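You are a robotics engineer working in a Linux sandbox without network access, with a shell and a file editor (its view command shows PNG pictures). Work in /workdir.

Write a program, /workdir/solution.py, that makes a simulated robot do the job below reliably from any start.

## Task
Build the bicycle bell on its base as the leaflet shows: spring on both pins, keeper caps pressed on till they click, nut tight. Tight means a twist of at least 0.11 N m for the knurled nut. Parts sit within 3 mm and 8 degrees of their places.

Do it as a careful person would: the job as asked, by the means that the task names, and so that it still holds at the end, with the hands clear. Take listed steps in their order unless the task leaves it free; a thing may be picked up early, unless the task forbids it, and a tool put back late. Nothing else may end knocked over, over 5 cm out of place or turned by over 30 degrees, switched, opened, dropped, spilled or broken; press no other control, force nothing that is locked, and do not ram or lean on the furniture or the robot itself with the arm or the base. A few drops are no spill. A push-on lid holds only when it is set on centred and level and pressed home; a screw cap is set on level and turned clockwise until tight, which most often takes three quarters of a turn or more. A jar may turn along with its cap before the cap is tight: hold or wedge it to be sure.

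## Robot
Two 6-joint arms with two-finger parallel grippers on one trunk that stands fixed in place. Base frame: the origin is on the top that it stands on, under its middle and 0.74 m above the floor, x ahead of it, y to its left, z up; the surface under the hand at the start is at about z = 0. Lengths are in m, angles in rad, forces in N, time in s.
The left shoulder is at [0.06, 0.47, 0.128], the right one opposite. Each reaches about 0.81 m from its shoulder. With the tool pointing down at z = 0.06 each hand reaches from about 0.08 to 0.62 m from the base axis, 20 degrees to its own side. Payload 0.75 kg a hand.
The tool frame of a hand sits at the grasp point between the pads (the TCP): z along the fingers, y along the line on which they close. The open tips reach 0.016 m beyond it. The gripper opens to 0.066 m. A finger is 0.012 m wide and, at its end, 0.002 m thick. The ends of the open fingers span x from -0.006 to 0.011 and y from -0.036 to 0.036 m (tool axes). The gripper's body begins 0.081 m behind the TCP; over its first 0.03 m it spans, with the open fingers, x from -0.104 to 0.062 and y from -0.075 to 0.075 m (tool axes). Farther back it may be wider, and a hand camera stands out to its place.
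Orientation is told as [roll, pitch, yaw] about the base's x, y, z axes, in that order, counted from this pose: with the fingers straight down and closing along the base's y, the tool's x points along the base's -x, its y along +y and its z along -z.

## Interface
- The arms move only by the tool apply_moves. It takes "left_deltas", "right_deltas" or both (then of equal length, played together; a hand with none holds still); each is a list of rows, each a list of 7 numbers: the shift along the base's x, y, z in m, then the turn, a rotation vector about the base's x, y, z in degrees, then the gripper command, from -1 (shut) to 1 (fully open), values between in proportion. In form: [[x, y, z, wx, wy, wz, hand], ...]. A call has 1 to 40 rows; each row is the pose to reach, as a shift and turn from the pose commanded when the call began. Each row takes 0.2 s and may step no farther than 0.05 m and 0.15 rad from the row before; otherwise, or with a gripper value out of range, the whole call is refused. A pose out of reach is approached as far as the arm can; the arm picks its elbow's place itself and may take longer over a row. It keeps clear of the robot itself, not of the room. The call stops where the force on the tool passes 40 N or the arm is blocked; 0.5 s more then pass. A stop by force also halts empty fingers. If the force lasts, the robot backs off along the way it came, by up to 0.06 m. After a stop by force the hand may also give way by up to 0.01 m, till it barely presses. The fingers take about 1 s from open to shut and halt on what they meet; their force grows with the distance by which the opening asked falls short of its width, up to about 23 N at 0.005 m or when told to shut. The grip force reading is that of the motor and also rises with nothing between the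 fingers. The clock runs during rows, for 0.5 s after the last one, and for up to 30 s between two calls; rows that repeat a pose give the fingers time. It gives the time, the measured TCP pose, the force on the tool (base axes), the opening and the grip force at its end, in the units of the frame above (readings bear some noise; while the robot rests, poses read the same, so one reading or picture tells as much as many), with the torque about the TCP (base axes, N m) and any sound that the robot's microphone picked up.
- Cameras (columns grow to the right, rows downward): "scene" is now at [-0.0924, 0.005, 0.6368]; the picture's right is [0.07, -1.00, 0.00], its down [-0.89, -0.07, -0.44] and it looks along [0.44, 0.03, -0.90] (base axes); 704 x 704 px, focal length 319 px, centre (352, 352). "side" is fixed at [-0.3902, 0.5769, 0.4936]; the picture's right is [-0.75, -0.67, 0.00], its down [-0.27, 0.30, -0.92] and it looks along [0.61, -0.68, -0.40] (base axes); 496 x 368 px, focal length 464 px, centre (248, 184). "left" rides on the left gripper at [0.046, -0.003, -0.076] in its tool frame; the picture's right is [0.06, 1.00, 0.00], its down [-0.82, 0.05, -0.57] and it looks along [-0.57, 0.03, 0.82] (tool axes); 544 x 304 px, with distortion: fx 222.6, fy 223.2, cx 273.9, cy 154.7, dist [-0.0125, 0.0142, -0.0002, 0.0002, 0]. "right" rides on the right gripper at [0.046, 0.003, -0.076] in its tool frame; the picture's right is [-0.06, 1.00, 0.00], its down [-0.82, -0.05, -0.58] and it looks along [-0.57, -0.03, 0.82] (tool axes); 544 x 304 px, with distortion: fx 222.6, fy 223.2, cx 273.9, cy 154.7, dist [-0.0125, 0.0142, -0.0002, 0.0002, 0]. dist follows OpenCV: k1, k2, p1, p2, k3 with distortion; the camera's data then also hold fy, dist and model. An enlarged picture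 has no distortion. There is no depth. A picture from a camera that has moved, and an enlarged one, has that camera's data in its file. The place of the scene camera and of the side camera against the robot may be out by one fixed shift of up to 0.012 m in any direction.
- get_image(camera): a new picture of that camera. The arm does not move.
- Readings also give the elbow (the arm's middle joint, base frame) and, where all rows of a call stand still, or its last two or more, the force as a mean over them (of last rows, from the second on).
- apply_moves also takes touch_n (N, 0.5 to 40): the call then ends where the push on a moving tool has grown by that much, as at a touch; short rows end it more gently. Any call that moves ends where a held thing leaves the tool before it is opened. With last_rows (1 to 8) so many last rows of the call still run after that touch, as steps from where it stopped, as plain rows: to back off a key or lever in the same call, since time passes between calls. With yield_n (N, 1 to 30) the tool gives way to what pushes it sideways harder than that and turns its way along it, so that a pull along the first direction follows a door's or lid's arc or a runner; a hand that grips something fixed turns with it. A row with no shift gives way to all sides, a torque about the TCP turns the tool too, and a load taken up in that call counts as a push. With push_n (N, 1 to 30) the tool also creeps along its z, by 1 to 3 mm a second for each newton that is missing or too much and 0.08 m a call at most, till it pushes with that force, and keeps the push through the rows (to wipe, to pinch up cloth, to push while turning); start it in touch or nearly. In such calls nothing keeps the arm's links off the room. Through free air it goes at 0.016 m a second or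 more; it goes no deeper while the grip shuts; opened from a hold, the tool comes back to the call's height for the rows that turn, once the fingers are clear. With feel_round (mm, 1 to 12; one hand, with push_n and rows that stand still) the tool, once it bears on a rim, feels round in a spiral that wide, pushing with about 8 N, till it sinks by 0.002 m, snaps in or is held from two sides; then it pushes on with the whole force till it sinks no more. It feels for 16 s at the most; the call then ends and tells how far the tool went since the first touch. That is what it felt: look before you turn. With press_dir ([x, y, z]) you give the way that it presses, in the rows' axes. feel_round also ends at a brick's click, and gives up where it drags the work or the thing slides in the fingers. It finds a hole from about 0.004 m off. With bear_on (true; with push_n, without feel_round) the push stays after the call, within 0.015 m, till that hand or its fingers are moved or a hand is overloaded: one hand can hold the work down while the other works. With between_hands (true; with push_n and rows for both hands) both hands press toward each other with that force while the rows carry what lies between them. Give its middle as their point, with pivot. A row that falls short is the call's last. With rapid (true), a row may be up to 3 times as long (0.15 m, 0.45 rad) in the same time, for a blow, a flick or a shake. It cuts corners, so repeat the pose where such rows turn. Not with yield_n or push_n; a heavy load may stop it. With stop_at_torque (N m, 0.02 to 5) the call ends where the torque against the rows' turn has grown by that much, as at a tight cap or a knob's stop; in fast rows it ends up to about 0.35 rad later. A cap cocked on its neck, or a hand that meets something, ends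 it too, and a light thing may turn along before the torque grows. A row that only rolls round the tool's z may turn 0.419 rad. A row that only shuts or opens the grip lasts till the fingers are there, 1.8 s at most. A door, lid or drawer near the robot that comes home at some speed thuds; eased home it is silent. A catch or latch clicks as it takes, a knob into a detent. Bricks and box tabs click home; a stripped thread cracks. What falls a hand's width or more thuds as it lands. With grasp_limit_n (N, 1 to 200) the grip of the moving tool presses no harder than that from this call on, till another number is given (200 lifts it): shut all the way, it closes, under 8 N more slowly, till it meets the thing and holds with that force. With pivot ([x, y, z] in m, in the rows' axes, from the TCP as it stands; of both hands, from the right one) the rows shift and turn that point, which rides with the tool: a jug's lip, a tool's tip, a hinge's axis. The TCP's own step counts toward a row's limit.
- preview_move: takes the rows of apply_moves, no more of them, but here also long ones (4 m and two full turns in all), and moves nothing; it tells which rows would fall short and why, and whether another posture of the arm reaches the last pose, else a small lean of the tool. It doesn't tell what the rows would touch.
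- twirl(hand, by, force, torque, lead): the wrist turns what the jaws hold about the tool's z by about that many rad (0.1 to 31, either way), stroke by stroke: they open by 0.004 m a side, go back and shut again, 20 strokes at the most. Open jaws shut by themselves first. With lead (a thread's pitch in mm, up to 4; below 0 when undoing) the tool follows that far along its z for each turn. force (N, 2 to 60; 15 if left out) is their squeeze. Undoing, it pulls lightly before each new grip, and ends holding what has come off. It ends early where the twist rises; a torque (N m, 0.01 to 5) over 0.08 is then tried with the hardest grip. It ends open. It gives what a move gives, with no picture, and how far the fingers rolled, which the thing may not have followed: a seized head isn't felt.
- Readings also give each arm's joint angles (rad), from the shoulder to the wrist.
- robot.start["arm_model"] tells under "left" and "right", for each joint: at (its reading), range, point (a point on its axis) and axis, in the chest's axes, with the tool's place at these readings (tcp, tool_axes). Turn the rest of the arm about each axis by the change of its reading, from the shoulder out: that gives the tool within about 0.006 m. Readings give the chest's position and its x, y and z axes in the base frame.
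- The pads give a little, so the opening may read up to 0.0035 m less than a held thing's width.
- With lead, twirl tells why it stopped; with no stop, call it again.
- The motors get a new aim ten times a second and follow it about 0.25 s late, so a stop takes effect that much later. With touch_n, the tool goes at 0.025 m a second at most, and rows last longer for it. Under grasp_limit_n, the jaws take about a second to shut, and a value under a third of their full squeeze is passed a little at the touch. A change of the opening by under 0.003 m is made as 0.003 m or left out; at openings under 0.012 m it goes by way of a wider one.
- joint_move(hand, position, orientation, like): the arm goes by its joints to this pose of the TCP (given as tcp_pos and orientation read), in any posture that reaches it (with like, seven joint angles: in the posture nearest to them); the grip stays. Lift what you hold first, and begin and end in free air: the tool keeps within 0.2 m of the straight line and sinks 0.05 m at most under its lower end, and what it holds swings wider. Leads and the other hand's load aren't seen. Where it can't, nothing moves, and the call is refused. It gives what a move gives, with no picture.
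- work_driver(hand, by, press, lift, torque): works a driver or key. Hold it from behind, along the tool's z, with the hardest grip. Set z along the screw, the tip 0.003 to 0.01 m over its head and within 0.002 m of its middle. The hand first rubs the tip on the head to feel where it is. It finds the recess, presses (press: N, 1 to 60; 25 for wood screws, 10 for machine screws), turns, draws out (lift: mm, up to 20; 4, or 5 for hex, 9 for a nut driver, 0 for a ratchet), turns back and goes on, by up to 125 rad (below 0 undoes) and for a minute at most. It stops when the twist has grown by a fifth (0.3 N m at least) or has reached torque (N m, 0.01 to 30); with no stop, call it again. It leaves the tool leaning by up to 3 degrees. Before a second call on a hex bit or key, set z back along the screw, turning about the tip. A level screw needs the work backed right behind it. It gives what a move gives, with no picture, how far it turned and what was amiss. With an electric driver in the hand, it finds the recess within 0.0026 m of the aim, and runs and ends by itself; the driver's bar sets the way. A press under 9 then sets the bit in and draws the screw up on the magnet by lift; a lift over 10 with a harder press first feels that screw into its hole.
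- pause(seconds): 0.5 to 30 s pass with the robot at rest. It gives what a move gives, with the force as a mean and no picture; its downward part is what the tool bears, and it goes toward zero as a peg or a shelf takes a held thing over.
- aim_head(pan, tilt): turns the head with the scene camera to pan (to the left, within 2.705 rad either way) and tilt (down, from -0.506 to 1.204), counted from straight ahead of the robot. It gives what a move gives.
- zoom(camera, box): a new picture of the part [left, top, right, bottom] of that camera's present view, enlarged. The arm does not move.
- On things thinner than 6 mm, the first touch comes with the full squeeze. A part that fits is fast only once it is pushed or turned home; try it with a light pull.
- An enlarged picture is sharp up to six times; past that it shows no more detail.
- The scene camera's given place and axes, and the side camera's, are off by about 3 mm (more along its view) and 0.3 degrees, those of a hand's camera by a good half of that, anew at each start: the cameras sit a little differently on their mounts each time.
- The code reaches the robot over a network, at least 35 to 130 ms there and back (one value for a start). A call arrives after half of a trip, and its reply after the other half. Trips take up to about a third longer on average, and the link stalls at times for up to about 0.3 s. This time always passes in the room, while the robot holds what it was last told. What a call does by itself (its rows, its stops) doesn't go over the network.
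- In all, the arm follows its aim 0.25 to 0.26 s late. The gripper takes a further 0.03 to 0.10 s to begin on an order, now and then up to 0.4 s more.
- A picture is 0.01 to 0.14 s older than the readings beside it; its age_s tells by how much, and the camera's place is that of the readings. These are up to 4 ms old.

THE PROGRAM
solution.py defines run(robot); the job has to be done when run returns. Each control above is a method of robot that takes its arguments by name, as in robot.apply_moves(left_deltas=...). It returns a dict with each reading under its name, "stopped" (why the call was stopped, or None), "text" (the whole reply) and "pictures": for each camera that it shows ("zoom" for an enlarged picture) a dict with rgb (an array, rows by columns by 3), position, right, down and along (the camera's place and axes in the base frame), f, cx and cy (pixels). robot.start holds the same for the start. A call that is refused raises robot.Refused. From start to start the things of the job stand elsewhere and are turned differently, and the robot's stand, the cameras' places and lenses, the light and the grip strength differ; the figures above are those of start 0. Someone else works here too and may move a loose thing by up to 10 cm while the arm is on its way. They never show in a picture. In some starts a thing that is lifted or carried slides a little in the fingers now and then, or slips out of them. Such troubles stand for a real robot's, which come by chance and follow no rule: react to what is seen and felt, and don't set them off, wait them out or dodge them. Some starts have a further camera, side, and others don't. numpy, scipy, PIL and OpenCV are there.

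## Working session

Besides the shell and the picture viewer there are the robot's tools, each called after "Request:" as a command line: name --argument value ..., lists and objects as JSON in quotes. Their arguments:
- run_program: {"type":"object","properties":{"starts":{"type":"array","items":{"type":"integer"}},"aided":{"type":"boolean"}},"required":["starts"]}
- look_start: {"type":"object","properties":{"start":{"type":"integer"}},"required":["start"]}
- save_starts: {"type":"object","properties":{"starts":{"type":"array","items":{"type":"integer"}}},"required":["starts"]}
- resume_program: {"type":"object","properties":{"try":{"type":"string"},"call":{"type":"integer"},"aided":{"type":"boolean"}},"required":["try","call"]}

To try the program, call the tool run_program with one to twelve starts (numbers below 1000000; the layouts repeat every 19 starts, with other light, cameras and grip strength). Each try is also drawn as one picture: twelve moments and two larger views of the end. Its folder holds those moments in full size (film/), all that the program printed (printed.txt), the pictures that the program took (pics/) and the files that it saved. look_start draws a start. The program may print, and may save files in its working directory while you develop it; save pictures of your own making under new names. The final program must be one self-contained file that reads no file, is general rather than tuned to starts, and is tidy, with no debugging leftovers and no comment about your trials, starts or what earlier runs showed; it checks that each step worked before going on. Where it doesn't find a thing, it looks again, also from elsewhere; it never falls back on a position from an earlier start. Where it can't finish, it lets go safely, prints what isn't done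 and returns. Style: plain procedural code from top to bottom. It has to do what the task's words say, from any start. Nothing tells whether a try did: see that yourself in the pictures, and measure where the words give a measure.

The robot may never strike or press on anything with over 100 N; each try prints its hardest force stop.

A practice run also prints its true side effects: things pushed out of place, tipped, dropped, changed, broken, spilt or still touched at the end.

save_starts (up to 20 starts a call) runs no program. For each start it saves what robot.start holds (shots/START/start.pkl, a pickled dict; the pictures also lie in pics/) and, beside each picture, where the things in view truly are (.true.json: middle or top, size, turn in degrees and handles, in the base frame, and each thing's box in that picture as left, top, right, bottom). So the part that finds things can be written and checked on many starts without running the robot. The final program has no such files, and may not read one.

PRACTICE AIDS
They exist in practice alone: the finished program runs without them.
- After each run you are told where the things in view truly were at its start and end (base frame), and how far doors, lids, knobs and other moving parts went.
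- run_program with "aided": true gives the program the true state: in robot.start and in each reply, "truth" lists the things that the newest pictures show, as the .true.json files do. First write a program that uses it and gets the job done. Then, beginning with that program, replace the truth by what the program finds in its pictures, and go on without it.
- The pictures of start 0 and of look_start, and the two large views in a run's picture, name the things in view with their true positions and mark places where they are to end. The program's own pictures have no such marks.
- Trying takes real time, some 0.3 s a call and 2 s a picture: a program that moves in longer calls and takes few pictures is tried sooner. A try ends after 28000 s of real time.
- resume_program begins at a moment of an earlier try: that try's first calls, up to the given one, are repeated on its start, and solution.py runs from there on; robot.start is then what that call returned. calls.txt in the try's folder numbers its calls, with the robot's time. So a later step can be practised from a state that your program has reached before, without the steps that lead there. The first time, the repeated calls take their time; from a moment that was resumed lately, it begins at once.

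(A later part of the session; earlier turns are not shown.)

```bash
cd /workdir; sed -n 270,525p src/80_act.py
```

```text
    trust_bell(hand)
    place = plan_place(blocks, free_spots(world, blocks, part), hand, part, inverse(hand["hold"]))[1]
    require(place is not None, "there is no place to put it down")
    frame = place @ inverse(hand["hold"])
    trace('  put down', place[:3, 3] * 1e3, lean_of(place))
    bring(world, hand, shifted(frame, HOVER * UP))
    sink(hand, shifted(frame, 0.011 * UP), last=4 * MM)
    short = sink(hand, shifted(frame, -0.012 * UP), guided=True)
    trace('  short', short * 1e3)
    hand["offset"] = hand["offset"] + (0.012 - short) * UP
    let_go(world, hand, HOVER, 0.5)
    part["sure"] = False


def shove(world, part, hand, frame, shift):
    """Pushes a part along the table with the shut fingertips."""
    back = -frame[:3, 2]
    trust_bell(hand)
    set_opening(hand, 0.0, grasp_limit_n=200)
    bring(world, hand, shifted(frame, 2 * HOVER * back))
    sight_surroundings(world, hand, zoom_on(world, hand["name"]))
    for reach, height, last in ((0.015, 0.02, 4 * MM), (4 * MM, 0.0, 2 * MM)):
        follow_part(world, hand, part, reach)
        require(sink(hand, shifted(frame, height * back), back=back, last=last) < 4 * MM, "the fingers did not get behind it")
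    short = sink(hand, shifted(frame, shift), back=-unit(shift), last=5 * MM)
    part["frame"], part["pegged"] = shifted(part["frame"], unit(shift) * max(0, norm(shift) - short - 6 * MM)), False
    rise(hand, 2 * HOVER, back)


def aim(world, hand, height):
    """The grip frame at which the held part is so far above its seat."""
    return shifted(seat_of(world, hand["held"]) @ hand["turn"] @ inverse(hand["hold"]), height * UP)


def lower(world, hand, height, **options):
    return sink(hand, aim(world, hand, height), hand["hold"][:3, 3], **options)


def rehearse(world, part, plan):
    """Looks at the bell from where the hand will hold the dome, which then hides it."""
    hand, frame = plan["hand"], seat_of(world, part) @ plan["seat_turn"] @ plan["grip"]
    trust_bell(hand)
    set_opening(hand, FULL_OPENING)
    bring(world, hand, shifted(frame, hover_over(world, part) * UP))
    sight_bell(world, hand, True)
    sink(hand, shifted(frame, (part["entry"] + 3 * MM) * UP), last=5 * MM)
    sight_bell(world, hand, False)


def line_up(world, hand):
    """Lowers the held part in stages till its bore meets the pin. Before each, it is measured against its seat."""
    part = hand["held"]
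    entry = SHOULDER_HEIGHT if part["kind"] == "rotor" else part["entry"]
    stages = (part["entry"] + 0.02, 5 * MM), (entry + 9 * MM, 3 * MM), (entry - MM, 2 * MM)
    for index, (height, last) in enumerate(stages):
        sight_held(world, hand)
        if part["kind"] != "dome":
            sight_bell(world, hand, index == 0)
        if part["host"] and part["kind"] != "nut" and index < 2:
            sight_built(world, hand, part["host"], 0 if index else 10)
        trace('  at', gap(aim(world, hand, 0), grip_frame(hand)) * DEG)
        lower(world, hand, height, last=last, waits=5 * (index == 2))


def send_home(world, hand):
    """Takes the part from the top of its pin down to its seat. Tells whether it got there."""
    part = hand["held"]
    short = lower(world, hand, part["drop"], last=2.5 * MM, guided=True, stray=3.3 * MM)
    trace('  short', short * 1e3)
    if part["kind"] not in ("spring", "cap", "nut") or hand["clicked"] or short == math.inf:
        return short < part["slack"] or hand["clicked"]
    # These enter by so little, or slip past their pins so easily, that only the camera can tell.
    sight_held(world, hand)
    sight_bell(world, hand, False)
    if part["kind"] == "spring":
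        miss = off_seat(world, part)
        aside, above = np.linalg.norm(miss[:, :2], axis=1).max(), miss[:, 2].max() - part["entry"]
        return (aside < 2 * MM and above < 0) or (aside < MM and above < 1.8 * MM)
    miss = part["frame"][:3, 3] - seat_of(world, part)[:3, 3]
    trace('  entered', miss * 1e3)
    return hand["clicked"] or miss[2] < (part["entry"] + part["drop"]) / 2 or (part["kind"] == "nut" and norm(miss[:2]) < 0.8 * MM)


def askew(world, part):
    """By how many degrees a part is turned from its seat."""
    return wrapped(yaw_of(part["frame"]) - yaw_of(seat_of(world, part)), part["period"]) if part["period"] else 0


def off_seat(world, part):
    """How far a part's bore, or each of the spring's eyes, is from where it is to end."""
    ends = np.array([[-SPRING_EYE, 0, 0], [SPRING_EYE, 0, 0]] if part["kind"] == "spring" else [[0, 0, 0]]) * MM
    miss = np.array([min(carry(part["frame"], ends) - end, key=norm) for end in carry(seat_of(world, part), ends)])
    trace('  off', part['name'], miss.ravel() * 1e3, askew(world, part), lean_of(part['frame']))
    return miss


def sits(world, part):
    """Whether a part, as last measured, is on its pin or pins and down on its seat."""
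    miss = off_seat(world, part)
    farthest, highest = (3.5 * MM, part["entry"] + MM) if part["kind"] == "nut" else (2.2 * MM, 2.5 * MM)
    return np.linalg.norm(miss[:, :2], axis=1).max() < farthest and -2.5 * MM < miss[:, 2].min() and miss[:, 2].max() < highest


def seen_seated(world, hand, part, swing=15):
    """Whether the hand's camera shows a part at its place; None if it does not show it at all."""
    if part["kind"] != "dome":
        sight_bell(world, hand, True)
    if part["host"] and part["kind"] != "nut":
        sight_built(world, hand, part["host"], 25 if part["kind"] == "cap" else 10)
    return sits(world, part) if sight_built(world, hand, part, swing, True) else None


def check_seated(world, hand, part):
    """Makes sure that a part which was just let go sits at its place, if need be by a second look from elsewhere."""
    part["built"] = True
    verdict = seen_seated(world, hand, part)
    trace_truth(world, part)
    if not verdict and look_from(world, [hand], seat_of(world, part)[:3, 3], 0.075, -grip_frame(hand)[:3, 0]):
        verdict = seen_seated(world, hand, part)
    part["built"] = bool(verdict) or part["fast"]
    if verdict is None and not part["built"]:
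        part["frame"] = None
    require(part["built"], "it does not sit at its place")


def seat(world, hand):
    """Puts the held part on its seat, lets go of it and checks it."""
    part, hand["clicked"] = hand["held"], False
    trust_bell(hand)
    bring(world, hand, aim(world, hand, hover_over(world, part) + 5 * MM))
    for tries_left in (4, 3, 2, 1, 0):
        line_up(world, hand)
        home = send_home(world, hand)
        trace('  seated', home, gap(aim(world, hand, 0), grip_frame(hand)) * DEG)
        if home:
            break
        require(tries_left, "it does not go onto its pin")
        rise(hand, 0.03, share=0.5)
    part["fast"], part["over_bell"] = hand["clicked"] and part["kind"] == "cap", True
    let_go(world, hand, hover_over(world, part))
    check_seated(world, hand, part)


# ---------------------------------------------------------------- making fast

ROLL_AXIS = np.array([-4.0, 0, 0]) * MM  # in the grip frame
STROKE = 5.4
TIGHT = 0.18


def press_on(world, cap):
    """Presses a cap till it clicks, with the shut fingertips, which cannot slide along it."""
    plan = plan_press(world, cap)
    require(plan, "no hand can press it")
    hand, frame = plan
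    hand["clicked"] = False
    trust_bell(hand)
    set_opening(hand, 0.0)
    bring(world, hand, shifted(frame, (HOVER + 5 * MM) * UP))
    sight_bell(world, hand, True)
    sink(hand, shifted(frame, 0.012 * UP), last=4 * MM)
    require(follow_part(world, hand, cap, 4 * MM), "it was not seen under the fingers")
    trace_checkpoint(world, 'press')
    sink(hand, shifted(frame, MM * UP))
    press(hand, 34)
    cap["fast"] = hand["clicked"]
    rise(hand, HOVER)
    set_opening(hand, 0.04)
    check_seated(world, hand, cap)
    require(cap["fast"], "it did not click")


def turn_straight(world, part):
    """Turns a seated part about its pin till it points as the leaflet shows."""
    for _ in range(3):
        trace('  askew', askew(world, part))
        plan = plan_turning(world, part) if abs(askew(world, part)) > 3.5 else None
        if plan is None:
            return
        hand, frame = plan["hand"], part["frame"] @ plan["grip"]
        trust_bell(hand)
        set_opening(hand, wide_opening(part))
        bring(world, hand, shifted(frame, (HOVER + 0.015) * UP))
        for height, last in ((0.015, 4 * MM), (0.0, 2 * MM)):
            sight_bell(world, hand, height > 0)
            sight_built(world, hand, part, 5)
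            require(sink(hand, shifted(part["frame"] @ plan["grip"], height * UP), last=last) < 4 * MM, "the fingers did not get down to it")
        set_opening(hand, 0.0)
        about, angle = pose(part["frame"][:3, 3]), -askew(world, part)
        swing = about @ spun(z=angle) @ inverse(about)
        send(hand, [nudged(hand["command"], gap(true_tool(hand), swing @ true_tool(hand)) * share) for share in (0.5, 1, 1)])
        part["frame"] = swing @ part["frame"]
        set_opening(hand, wide_opening(part))
        rise(hand, HOVER + 0.015)
        sight_bell(world, hand, True)
        sight_built(world, hand, part, 15)
        trace_truth(world, part)


def twist(hand):
    """The torque with which the hand's roll is resisted."""
    return -hand["read"][:3, 2] @ hand["reply"][hand["name"] + "_ft_torque"]


def straddle(world, hand, nut):
    """Brings the open fingers around the nut, with the wrist's axis on the post, unless they are there."""
    def goal(height):
        heading = math.radians(yaw_of(grip_frame(hand) @ pose(rotation=DOWN)))
        return pose(seat_of(world, nut)[:3, 3] + height * UP, turn(UP * heading) @ DOWN) @ pose(-ROLL_AXIS)

    sight_bell(world, hand, True)
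    miss = gap(goal(0), grip_frame(hand))
    trace('  straddle', miss * DEG)
    if norm(miss[:2]) > 3 * MM or not 1.2 * MM < miss[2] < 7 * MM:
        if miss[2] < 0.02:
            rise(hand, 0.022)
        sink(hand, goal(0.016), ROLL_AXIS, last=4 * MM)
        sight_bell(world, hand, False)
        require(sink(hand, goal(5 * MM), ROLL_AXIS) < 3 * MM, "the fingers did not get down to it")


def tighten(hand):
    """Turns on in small steps till the twist is well over what is asked. Tells whether it came to that."""
    for _ in range(8):
        roll(hand, 0.045)
        trace('   twist', twist(hand))
        if twist(hand) > TIGHT:
            return True
        if hand["sense"] * arm_angles(hand, hand["read"])[5] > 2.88:
            break
    return False


def screw_on(world, nut):
    """Turns the nut down stroke by stroke, and tight."""
    hand, frame = plan_screwing(world, nut)
    trust_bell(hand)
    set_opening(hand, 0.03)
    bring(world, hand, frame)
    by_joints(hand, hand["command"], angles_now(hand, hand["command"]))
    for _ in range(14):
        roll(hand, -STROKE / 2 - hand["sense"] * arm_angles(hand, hand["command"])[5])
        straddle(world, hand, nut)
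        set_opening(hand, 0.0)
        tight = grips(hand, nut) and not roll(hand, STROKE, stop_at_torque=0.08) and tighten(hand)
        set_opening(hand, 0.03)
        if tight or not sight_built(world, hand, nut, 0, True):
            break
    rise(hand, HOVER)
    check_seated(world, hand, nut)
    nut["fast"] = tight and nut["frame"][2, 3] < seat_of(world, nut)[2, 3] + 2.5 * MM
    require(nut["fast"], "it did not come tight")
```

```bash
cd /workdir; cat src/90_run.py
```

```text
# ---------------------------------------------------------------- keeping track of the things

def new_world(robot):
    hands = {name: new_hand(robot, name) for name in ("left", "right")}
    lenses = {name: lens_of(robot.start["pictures"][name], hand["read"]) for name, hand in hands.items()}
    return dict(robot=robot, hands=hands, lenses=lenses, shift=np.zeros(3), parts=parts_in_order(), bell=None, troubled=False,
                fixed=[(robot_shape(hands.values()), np.eye(4))], boards=[gear_board_shape(), dome_board_shape()],
                leaflet=leaflet_shape(), stand=stand_shape(), dish=dish_shape(), post=post_shape(), crown=crown_shape())


def park_both(world):
    for hand in world["hands"].values():
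        park(obstacles(standing(world)), hand)
    return True


def aim_head(world, pan, tilt):
    world["robot"].aim_head(pan=pan, tilt=tilt)
    world["lenses"]["scene"] = lens_of(world["robot"].get_image(camera="scene")["pictures"]["scene"])
    view = whole_table(world)
    learn_table(world, view)
    return view


def survey(world):
    """Finds the leaflet, the stand and the boards with the scene camera, from several places if need be."""
    park_both(world)
    before = {id(shape): frame for shape, frame in world["fixed"]}
    for pan, tilt in ((0, 1.15), (0.5, 0.9), (-0.5, 0.9)):
        view = aim_head(world, pan, tilt)
        del world["fixed"][1:]
        leaflet = before.get(id(world["leaflet"]), find_leaflet(world, view))
        if leaflet is not None:
            world["fixed"].append((world["leaflet"], leaflet))
        if world["bell"] is None:
            world["bell"] = find_stand(world, view)
            if world["bell"] is None:
                continue
            world["shift"][2], world["bell"][2, 3] = DISH_HEIGHT - world["bell"][2, 3], DISH_HEIGHT
            view = whole_table(world)
        world["fixed"].append((world["stand"], world["bell"]))
        boards = [None, None]
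        for index, shape in enumerate(world["boards"]):
            boards[index] = find_board(world, view, shape, before.get(id(shape)))
            if boards[index] is not None:
                world["fixed"].append((shape, boards[index]))
        if all(board is not None for board in boards):
            break
    require(world["bell"] is not None, "the stand was not found")
    return boards


def place_on_boards(world, boards):
    for part in world["parts"]:
        if part["rest"] and boards[part["rest"][0]] is not None:
            part["peg"] = boards[part["rest"][0]] @ pose(np.array(part["rest"][1:]) * MM)
            if part["pegged"]:
                part["frame"], part["sure"] = part["peg"], True


def meet_bell(world, hand):
    """Takes a hand's first look at the bell, which tells how that hand truly leans."""
    for distance in (0.085, 0.11, 0.14):
        try:
            if look_from(world, [hand], world["bell"][:3, 3], distance):
                return sight_bell(world, hand, True)
        except Mishap as mishap:
            print("Looking at the bell again:", mishap)


def search(world, part):
    """Seeks a part with the scene camera, and then with the hands' cameras."""
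    park_both(world)
    part["frame"] = None
    frame, like = max((seek_in(world, part, view) for view in table_views(world)), key=lambda item: item[1])
    ways = [world["bell"][:3, :3] @ spun(z=yaw)[:3, 0] for yaw in (90, 270, 180, 0)]
    middle = carry(world["bell"], [0.03, 0, 0.01 - DISH_HEIGHT])
    places = [(part["peg"][:3, 3], None, 0.45)] if part["pegged"] and part["peg"] is not None else []
    places += [(world["bell"][:3, 3], None, 0.45)] if world["parts"][0]["built"] else []
    places += [(middle + 0.05 * way, way, 0.45) for way in sorted(ways, key=lambda way: -way[0])]
    places += [(np.array([x, y, 0.01]), None, 0.3) for y in (0.12, -0.12, 0.33, -0.33) for x in (0.12, 0.33)]
    for point, side, enough in places:
        if like > enough:
            break
        sighting = look_from(world, world["hands"].values(), point, 0.13, side)
        if sighting:
            frame, like = max((frame, like), seek_in(world, part, sighting[1]), key=lambda item: item[1])
    if like < 0.3 and part["decoys"]:
        # Nothing else is left, so the likeliest of the things that were turned down gets another chance.
        frame, like = max((frame, like), *part["decoys"], key=lambda item: item[1])
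        part["decoys"], part["doubt"] = [], 0.7 * part["doubt"]
    require(like > 0.2, "it was not found")
    part["frame"], part["sure"] = frame, False


def inspect(world, part):
    """Makes sure, from close by, that a thing is the part and how it lies. In doubt, it looks again from elsewhere."""
    middle, lying = carry(part["frame"], part["middle"]), part["frame"]
    # How far the spring has rolled shows only when it is seen lengthwise.
    side, best = lying[:3, 0] if part["kind"] == "spring" else None, (lying, 0.0)
    for reach in (0.016, 0.03):
        sighting = look_from(world, world["hands"].values(), middle, 0.07, side)
        if not sighting:
            break
        hand, view = sighting
        frame, like = identify(world, part, hand["name"], middle, reach)
        shift = (middle - carry(frame, part["middle"])) * [1, 1, 0]
        if norm(shift) < 0.012 and not view["placed"]:
            hand["offset"], frame = hand["offset"] + shift, shifted(frame, shift)
        best = max(best, (frame, like), key=lambda item: item[1])
        if like > 0.42:
            break
        side = turn(UP * 2) @ unit((view["frame"][:3, 3] - middle) * [1, 1, 0])
    if best[1] < part["doubt"]:
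        part["decoys"].append((lying, best[1]))
        part["frame"] = None
        raise Mishap("what was taken for it is something else")
    part.update(frame=best[0], sure=True, pegged=on_peg(part, best[0]), decoys=[])


def find_again(world, part):
    """Finds a part that is not where it was. Its board may have been moved, or else the part alone."""
    place_on_boards(world, survey(world))
    search(world, part)


# ---------------------------------------------------------------- the job

def recover(world):
    """After a mishap, frees the hands: a part that is still held is put down."""
    for hand in world["hands"].values():
        part = hand["held"]
        if hand["parked"]:
            continue
        if part:
            send(hand, [hand["command"]] * 3)
        if part and not grips(hand, part):
            part["over_bell"] = norm((grip_frame(hand) - world["bell"])[:2, 3]) < 0.05
            part["frame"], hand["held"] = None, None
        if not hand["held"] and hand["opening"] < 0.0125:
            set_opening(hand, 0.0125, grasp_limit_n=200)
        retreat(hand)
        if hand["held"]:
            put_down(world, hand)


def fell_home(world, part):
    """Whether a part that was lost over the bell has fallen onto its own seat."""
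    sighting = look_from(world, world["hands"].values(), seat_of(world, part)[:3, 3], 0.075)
    part["frame"] = seat_of(world, part)
    part["built"] = bool(sighting and seen_seated(world, sighting[0], part, dict(lever=30, rotor=90).get(part["kind"], 15)))
    part["frame"] = part["frame"] if part["built"] else None
    return part["built"]


def make_sure(world, part):
    if part["frame"] is None:
        find_again(world, part)
    if not part["sure"]:
        inspect(world, part)


def relay(world, part):
    """Sets a part down where it can be taken better or, if no hand can take it, pushes it there."""
    plan = plan_relay(world, part)[1]
    if plan and len(part["failed"]) < 4:
        trace('== relay', part['name'], plan['hand']['name'], np.degrees(math.atan2(plan['grip'][2, 0], -plan['grip'][2, 2])))
        pick(world, part, plan)
        put_down(world, plan["hand"])
        return
    part["sure"], part["failed"] = False, []
    push = plan_shove(world, part)
    require(push, "no hand can take it")
    trace('== shove', part['name'], push[0]['name'], push[2])
    shove(world, part, *push)


def make_way(world, nut):
    """Moves the nut at once if the dome would hem it in later. Tells whether that is settled."""
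    trace_checkpoint(world, 'way')
    if nut["frame"] is None or norm((nut["frame"] - world["bell"])[:2, 3]) > 0.1:
        return True
    make_sure(world, nut)
    dome = nut["host"]
    lying, dome["frame"] = dome["frame"], seat_of(world, dome)
    cost, dome["frame"] = plan_direct(world, nut)[0], lying
    if cost > 4:
        relay(world, nut)
    return True


def bring_to_seat(world, part):
    """Takes a part to its seat or, if no grip leads there, a step of the way."""
    if part["frame"] is None and part["over_bell"] and fell_home(world, part):
        return
    make_sure(world, part)
    plan = plan_direct(world, part)[1]
    if plan is None:
        relay(world, part)
        return
    trace('== plan', part['name'], plan['hand']['name'], np.degrees(math.atan2(plan['grip'][2, 0], -plan['grip'][2, 2])))
    if part["kind"] == "dome":
        rehearse(world, part, plan)
    pick(world, part, plan)
    plan["hand"]["turn"] = plan["seat_turn"]
    seat(world, plan["hand"])


def make_fast(world, part):
    """Does what a part needs once it is on its seat."""
    if part["kind"] == "cap" and not part["fast"]:
        press_on(world, part)
    if part["kind"] == "nut":
        screw_on(world, part)
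    if part["name"] in ("lever", "second cap"):
        turn_straight(world, part["host"] or part)


def finished(part):
    return part["fast"] if part["kind"] in ("cap", "nut") else part["built"]


def fit_on(world, part):
    """One try at fitting a part. Tells whether it is done."""
    trace_checkpoint(world, part['name'])
    if not part["built"]:
        bring_to_seat(world, part)
    if part["built"]:
        make_fast(world, part)
    return finished(part)


def persist(world, what, tries, step, *arguments):
    """Repeats a step till it tells that it is done. After a mishap, the hands are freed first."""
    for _ in range(tries):
        try:
            if world["troubled"]:
                recover(world)
                world["troubled"] = False
            if step(world, *arguments):
                return True
        except (Mishap, world["robot"].Refused) as mishap:
            print("Trouble with the %s: %s" % (what, mishap))
            trace('MISHAP', what, mishap)
            world["troubled"] = True
    return False


def prepare(world):
    """Finds the things, and learns how each hand truly stands."""
    place_on_boards(world, survey(world))
    for hand in world["hands"].values():
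        sight_fingers(world, hand)
    views = table_views(world)
    for part in world["parts"]:
        if part["frame"] is None:
            frame, like = max((seek_in(world, part, view) for view in views), key=lambda item: item[1])
            part["frame"] = frame if like > 0.3 else None
    for hand in world["hands"].values():
        meet_bell(world, hand)
    for part in world["parts"]:
        if part["frame"] is None:
            persist(world, part["name"], 1, search, part)
    return True


def run(robot):
    world = new_world(robot)
    if persist(world, "survey", 3, prepare):
        persist(world, "nut", 8, make_way, part_of(world, "nut"))
        for part in world["parts"]:
            if not persist(world, part["name"], 24, fit_on, part):
                break
    persist(world, "arms", 3, park_both)
    undone = [part["name"] for part in world["parts"] if not finished(part)]
    print("Not done: " + ", ".join(undone) if undone else "The bell is built.")
```

```bash
cd /workdir; cat src/70_plan.py
```

```text
# ---------------------------------------------------------------- choosing hands and grips

HOVER = 0.035
SHOVE = 0.035
TILTS = (0, 12, -12, 24, -24, 36, -36, 48, -48)


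def part_of(world, name):
    return next(part for part in world["parts"] if part["name"] == name)


def seat_of(world, part):
    """The frame in which a part is to end."""
    if part["kind"] == "spring":
        first = carry(part["host"]["frame"], np.array([*PIN_ON_LEVER, 3.1]) * MM)
        second = carry(world["bell"], np.array([*SPRING_PIN, 3.1]) * MM)
        return pose([*(first + second)[:2] / 2, second[2]], turn(UP * math.atan2(*(second - first)[1::-1])))
    host = part["host"]["frame"] if part["host"] else world["bell"]
    return pose(carry(host, np.array(part["seat"]) * MM), turn(UP * math.radians(yaw_of(host))))


def hover_over(world, part):
    """How far above its seat a part is brought first: well over the post."""
    return max(part["entry"] + 0.025, DISH_HEIGHT + POST_HEIGHT + 0.015 - seat_of(world, part)[2, 3])


def wide_opening(part):
    return part["width"] + 0.010


def release_opening(part):
    return max(part["width"] + 0.005, 0.0125)


def grip_on(part, yaw, tilt, shallow=0.0):
    """A grip frame in the part's frame. A tilted hand holds with the lower corners of its fingertips."""
    sine, cosine = abs(math.sin(math.radians(tilt))), abs(math.cos(math.radians(tilt)))
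    aside = 2.5 * MM * np.clip(math.sin(math.radians(2 * tilt)) / 0.75, -1, 1)
    deepest = part["band"] - part["floor"] - shallow
    depth = np.clip((deepest - (4.92 * MM - abs(aside)) * sine) / max(cosine, 0.1), min(deepest, 1.2 * MM), deepest)
    return pose([0, 0, part["band"]]) @ spun(z=yaw) @ spun(y=tilt) @ pose(rotation=DOWN) @ pose([aside, 0, depth])


def grips_for(part, tilts=TILTS):
    """The ways of holding a part, each with its cost."""
    return [((tilt / 35) ** 2 + 0.6 * shallow, grip_on(part, yaw, tilt, shallow * MM))
            for tilt in tilts for yaw in part["yaws"] for shallow in part["shallows"]]


def alike_turns(part):
    return [spun(z=yaw) for yaw in np.arange(0, 359, part["period"] or (15 if part["pegged"] else 7.5))]


def reach_cost(hand, frame, rise):
    """The strain of working at a frame that is approached from so far above."""
    angles = arm_angles(hand, as_read(hand, frame))
    top = arm_angles(hand, as_read(hand, shifted(frame, rise * UP)), angles[4])
    if top[2] < 0.5 or abs(top[4]) < 0.25 or abs(top[3] - angles[3]) > 0.7 or (top != within_limits(hand, top)).any():
        return math.inf
    return strain(hand, angles)


def room_cost(blocks, hand, frame, opening, back, distance, flare=0.0):
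    """The cost of the tightest place on the way to a frame. With flare, more room is wanted farther back."""
    cost = 0.0
    for step in np.linspace(3 * MM, distance, max(3, int(distance / 0.013) if flare else 0)):
        tips, body = clearance(blocks, shifted(frame, step * back), opening)
        if tips < 1.6 * MM or body < 6 * MM:
            return math.inf
        cost = max(cost, 400 * max(0, 4 * MM + flare * step - tips) + 50 * max(0, 0.03 - body))
    return cost if arm_clearance(blocks, hand, arm_angles(hand, as_read(hand, frame))) > 0 else math.inf


def mast_cost(frame, opening):
    """The cost of fingers near the mast's foot, which the arm shuns by readings that may be a centimetre off."""
    corners = np.concatenate([finger_corners(opening, side, back) for side in (-1, 1) for back in (0, 15, 30, 45)])
    corners = carry(frame, corners * MM)
    return 700 * max(0, MAST_FOOT + 0.015 - np.linalg.norm(corners[corners[:, 2] < 0.045, :2], axis=1).min(initial=1))


def shows(world, hand, frame, spot):
    """Whether a spot on the table shows in the hand's camera when the fingertips are at this frame."""
    lens = world["lenses"][hand["name"]]
    eye = frame @ pose(-hand["tips"]) @ lens["mount"]
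    pixel = project(dict(lens, frame=eye), spot)
    return ((pixel > 20) & (pixel < lens["size"] - 20)).all() and (
        spot[2] > DISH_HEIGHT or not hidden(world["stand"], world["bell"], eye[:3, 3], spot[None], 4 * MM)[0])


def approach(world, blocks, hand, frame, opening, slanted):
    """The cost and the way of coming to a frame on the table: from above, or else along the fingers."""
    if clearance(blocks, frame, opening)[0] > 0.1 * MM:
        ways = [(0.0, UP, HOVER), (0.5, -frame[:3, 2], 2 * HOVER)]
        for extra, back, distance in ways[:2 if slanted else 1]:
            # The hand arrives some millimetres off its aim, so it starts from where there is room for that.
            while distance < 0.11 and min(clearance(blocks, shifted(frame, (distance + 0.02) * back), opening)) < 0.012:
                distance += 0.015
            if all(shows(world, hand, shifted(frame, step * back), frame[:3, 3] + 6 * MM * UP) for step in (0.01, distance + 0.02)):
                cost = room_cost(blocks, hand, frame, opening, back, distance, 0.05)
                if cost < math.inf:
                    return cost + extra + mast_cost(frame, opening), back, distance
    return math.inf, None, None


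def plan_pick(world, blocks, hand, part, grip, bound=math.inf):
    """The cost of taking a part by this grip, and the way to do it. Ways that have failed cost more."""
    def finish_cost(choice):
        turned, opening = choice
        frame = part["frame"] @ turned @ grip
        if clearance(itself, frame, part["width"] + 2 * MM)[0] < 0:
            return math.inf, None
        cost, back, distance = approach(world, blocks, hand, frame, opening, not part["pegged"] or part["kind"] == "spring")
        return cost, dict(hand=hand, grip=turned @ grip, turned=turned, back=back, distance=distance, opening=opening)

    itself = obstacles([(part["shape"], part["frame"])])
    options = []
    for turned in alike_turns(part):
        frame = part["frame"] @ turned @ grip
        if frame[2, 2] < -0.55:
            unlike = [norm(gap(frame, other)[3:]) for name, other in part["failed"] if name == hand["name"]]
            cost = reach_cost(hand, frame, HOVER) + 0.7 * len(unlike) * np.exp(-(np.array(unlike) / 0.35) ** 2).sum()
            options.append((cost, (turned, wide_opening(part))))
            if not part["pegged"]:
                options.append((cost + 0.9, (turned, release_opening(part))))
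    return cheapest(options, finish_cost, bound)


def plan_seat(world, blocks, hand, part, grip, bound=math.inf):
    """The cost of seating a part that is held by this grip, and the turn in which to do it."""
    seat, rise, options = seat_of(world, part), hover_over(world, part), []
    for turned in alike_turns(part):
        frame = shifted(seat @ turned @ grip, part["entry"] * UP)
        options.append((reach_cost(hand, frame, rise - part["entry"]), turned))
    seat = shifted(seat, (part["drop"] - MM) * UP)
    return cheapest(options, lambda turned: (room_cost(blocks, hand, seat @ turned @ grip, release_opening(part), UP, rise), turned), bound)


def plan_direct(world, part):
    """The best hand and grip for taking a part from where it lies straight to its seat."""
    around, others = obstacles(standing(world)), obstacles(standing(world, part))

    def finish_cost(choice):
        hand, grip = choice
        seat_cost, turned = plan_seat(world, others, hand, part, grip)
        pick_cost, plan = plan_pick(world, around, hand, part, grip) if seat_cost < math.inf else (math.inf, None)
        return seat_cost + pick_cost, plan and dict(plan, seat_turn=turned @ inverse(plan["turned"]))

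    grips = grips_for(part, dict(nut=(0,), rotor=(*TILTS, 60, 72)).get(part["kind"], TILTS))
    return cheapest([(cost, (hand, grip)) for hand in world["hands"].values() for cost, grip in grips], finish_cost, 9)


def plan_turning(world, part):
    """The best hand and grip for turning a part where it sits."""
    blocks = obstacles(standing(world))
    options = [(cost + 0.3 * hand["parked"], (hand, grip)) for hand in world["hands"].values() for cost, grip in grips_for(part)]
    return cheapest(options, lambda choice: plan_pick(world, blocks, choice[0], part, choice[1]))[1]


def plan_press(world, part):
    """A hand and a grip frame for pressing on a cap with the shut fingertips."""
    top, blocks, options = carry(part["frame"], [0, 0, part["corners"][:, 2].max()]), obstacles(standing(world, part)), []
    for hand, yaw, lean in itertools.product(world["hands"].values(), range(0, 360, 15), (0, 7, 14, 20)):
        frame = pose(top, facing(hand, pose(top))) @ spun(y=-lean) @ spun(z=yaw) @ pose(rotation=DOWN)
        cost = (lean / 10) ** 2 + abs(math.cos(math.radians(yaw))) * lean / 10 + 0.3 * hand["parked"]
        options.append((cost + reach_cost(hand, frame, HOVER), (hand, frame)))
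    return cheapest(options, lambda choice: (room_cost(blocks, *choice, 0.0, UP, HOVER), choice))[1]


def plan_screwing(world, nut):
    """The hand that stands best upright over the nut, and its grip frame above it."""
    options = []
    for hand in world["hands"].values():
        frame = pose(seat_of(world, nut)[:3, 3], facing(hand, world["bell"]) @ DOWN)
        options.append((reach_cost(hand, frame, HOVER) + 0.3 * hand["parked"], hand, shifted(frame, HOVER * UP)))
    return min(options, key=lambda option: option[0])[1:]


def free_spots(world, blocks, part):
    """Level places with room for a part, those first that both hands reach."""
    grid = np.array([[x, y, z] for x in np.arange(0.08, 0.46, 0.02) for y in np.arange(-0.3, 0.31, 0.02) for z in (0, BOARD_TOP)])
    ring = round_points(0, 0, part["radius"] + 0.012, 0, 12)
    spots = []
    for spot in grid:
        solid_below = spot[2] == 0 or room_for(blocks, spot + ring - 3 * MM * UP).max() < 0
        higher = blocks["points"][(blocks["points"][:, 2] > spot[2] + MM) & (blocks["points"][:, 2] < 0.05)]
        if solid_below and room_for(blocks, spot[None] + 4 * MM * UP)[0] > 0 and (
                np.linalg.norm((higher - spot)[:, :2], axis=1).min() > part["radius"] + 0.015):
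            far = max(norm((spot - hand["shoulder"])[:2]) for hand in world["hands"].values())
            room = room_for(blocks, spot + np.array([[0, 0, 0.07], [0, 0, 0.11]])).min()
            spots.append((20 * max(0, far - 0.53) + 15 * max(0, 0.07 - room) + 5 * max(0, 0.11 - norm((spot - world["bell"][:3, 3])[:2])), spot))
    chosen = []
    for cost, spot in sorted(spots, key=lambda item: item[0]):
        if len(chosen) < 5 and all(norm(spot - other) > 0.05 for _, other in chosen):
            chosen.append((cost, spot))
    return chosen


def plan_place(blocks, spots, hand, part, grip):
    """The cost and the frame of setting down a part held by this grip: upright, or from upside down on its side."""
    yaw, tilt = math.degrees(math.atan2(-grip[0, 1], grip[1, 1])), math.degrees(math.atan2(grip[2, 0], -grip[2, 2]))
    options = []
    leans = (0,) if part["kind"] == "rotor" and abs(tilt) < 110 else (0, 10, 20, 30)
    for (spot_cost, spot), heading, rest in itertools.product(spots, range(0, 360, 20), leans):
        ending = -math.copysign(rest + (90 if abs(tilt) > 110 else 0), tilt)
        turned = spun(z=heading) @ spun(y=ending) @ spun(z=-yaw)
        corners = carry(turned, part["corners"] - part["middle"])
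        place = pose(spot - corners[:, 2].min() * UP) @ turned @ pose(-part["middle"])
        options.append((spot_cost + (rest / 12) ** 2 + reach_cost(hand, place @ grip, HOVER), place))
    return cheapest(options, lambda place: (room_cost(blocks, hand, place @ grip, wide_opening(part), UP, HOVER), place))


def plan_relay(world, part):
    """The best way of taking a part to set it down where it can be taken better."""
    around, others = obstacles(standing(world)), obstacles(standing(world, part))
    spots = free_spots(world, others, part)
    tilts = (116, -116, 128, -128, 140, -140) if lean_of(part["frame"]) > 135 else range(-72, 73, 6)

    def finish_cost(choice):
        hand, grip = choice
        pick_cost, plan = plan_pick(world, around, hand, part, grip)
        return pick_cost + (plan_place(others, spots, hand, part, grip)[0] if plan else 0), plan

    return cheapest([(0.3 * cost, (hand, grip)) for hand in world["hands"].values() for cost, grip in grips_for(part, tilts)], finish_cost)


def crowding(blocks, part, spot, level):
    """How much stands beside and above a part that lies at a spot."""
    beside = room_for(blocks, round_points(*spot, part["radius"] + 0.01, level + 4 * MM, 12))
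    above = room_for(blocks, np.array([[*spot, z] for z in (0.06, 0.08, 0.11)]))
    return 0.3 * (beside < 0).sum() + 100 * max(0, 0.045 - above.min())


def plan_shove(world, part):
    """A hand, a grip frame and a shift with which the shut fingertips push a hemmed-in part into the open."""
    others, around = obstacles(standing(world, part)), obstacles(standing(world))
    skin, middle = obstacles([(part["shape"], part["frame"])])["points"], carry(part["frame"], part["middle"])
    level, options = skin[:, 2].min(), []
    slants = [(0, 0), *itertools.product((12, 24, 36, 48), range(-90, 91, 30))]
    for heading in range(0, 360, 15):
        way = spun(z=heading)[:3, 0]
        if min(room_for(others, skin[::4] + share * SHOVE * way + 2 * MM * UP).min() for share in (0.3, 0.6, 1)) < 0:
            continue
        end = (middle + SHOVE * way)[:2]
        crowded = crowding(others, part, end, level)
        if crowded > 0.9 * crowding(others, part, middle[:2], level):
            continue
        far = min(norm(end - hand["shoulder"][:2]) for hand in world["hands"].values())
        start = middle - way * (((middle - skin[skin[:, 2] < level + 0.012]) @ way).max() + 9 * MM)
        for (lean, sway), yaw in itertools.product(slants, range(0, 360, 30)):
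            axes = spun(z=heading + sway) @ spun(y=-lean) @ spun(z=yaw - sway) @ pose(rotation=DOWN)
            frame = shifted(axes, [*start[:2], level + 1.5 * MM + 5 * MM * abs(axes[2, 0])])
            cost = crowded + 40 * max(0, far - 0.52) + (lean / 40) ** 2 + 0.5 * (yaw % 90 > 0)
            options += [(cost, (hand, frame, SHOVE * way)) for hand in world["hands"].values()]

    def finish_cost(choice):
        hand, frame, shift = choice
        cost = 0.0
        for blocks, place in ((around, frame), (others, shifted(frame, shift))):
            cost += reach_cost(hand, place, HOVER) / 2 + mast_cost(place, 0.0)
            if cost < math.inf:
                cost += room_cost(blocks, hand, place, 0.0, -frame[:3, 2], 2 * HOVER)
        return cost, choice

    return cheapest(options, finish_cost)[1]


def plan_lookout(world, hands, point, distance, side=None):
    """A hand and a grip frame from which its camera sees a point, if possible from a given side."""
    placed = standing(world)
    blocks, options = obstacles(placed), []
    for hand, yaw, tilt in itertools.product(hands, range(0, 360, 20), (0, 15, -15, 30, -30, 45, -45)):
        frame = pose(point) @ spun(z=yaw) @ spun(y=tilt) @ pose(rotation=DOWN) @ pose([0, 0, -distance])
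        eye = carry(frame @ pose(-hand["tips"]), world["lenses"][hand["name"]]["mount"][:3, 3])
        slant = 0 if side is None else 3 * norm(unit(eye - point)[:2] - 0.45 * side[:2])
        options.append((reach_cost(hand, frame, 0.01) + (tilt / 35) ** 2 + slant + 0.3 * hand["parked"], (hand, frame, eye)))

    def finish_cost(choice):
        hand, frame, eye = choice
        room = travel_room(blocks, hand, arm_angles(hand, as_read(hand, frame)))
        blind = any(hidden(shape, place, eye, np.array([point + 0.06 * UP * (point[2] > 0.05)]), 4 * MM)[0] for shape, place in world["fixed"])
        return math.inf if room < 0.015 else 3 * blind + 60 * max(0, 0.035 - room), (hand, frame)

    return cheapest(options, finish_cost)[1]
```

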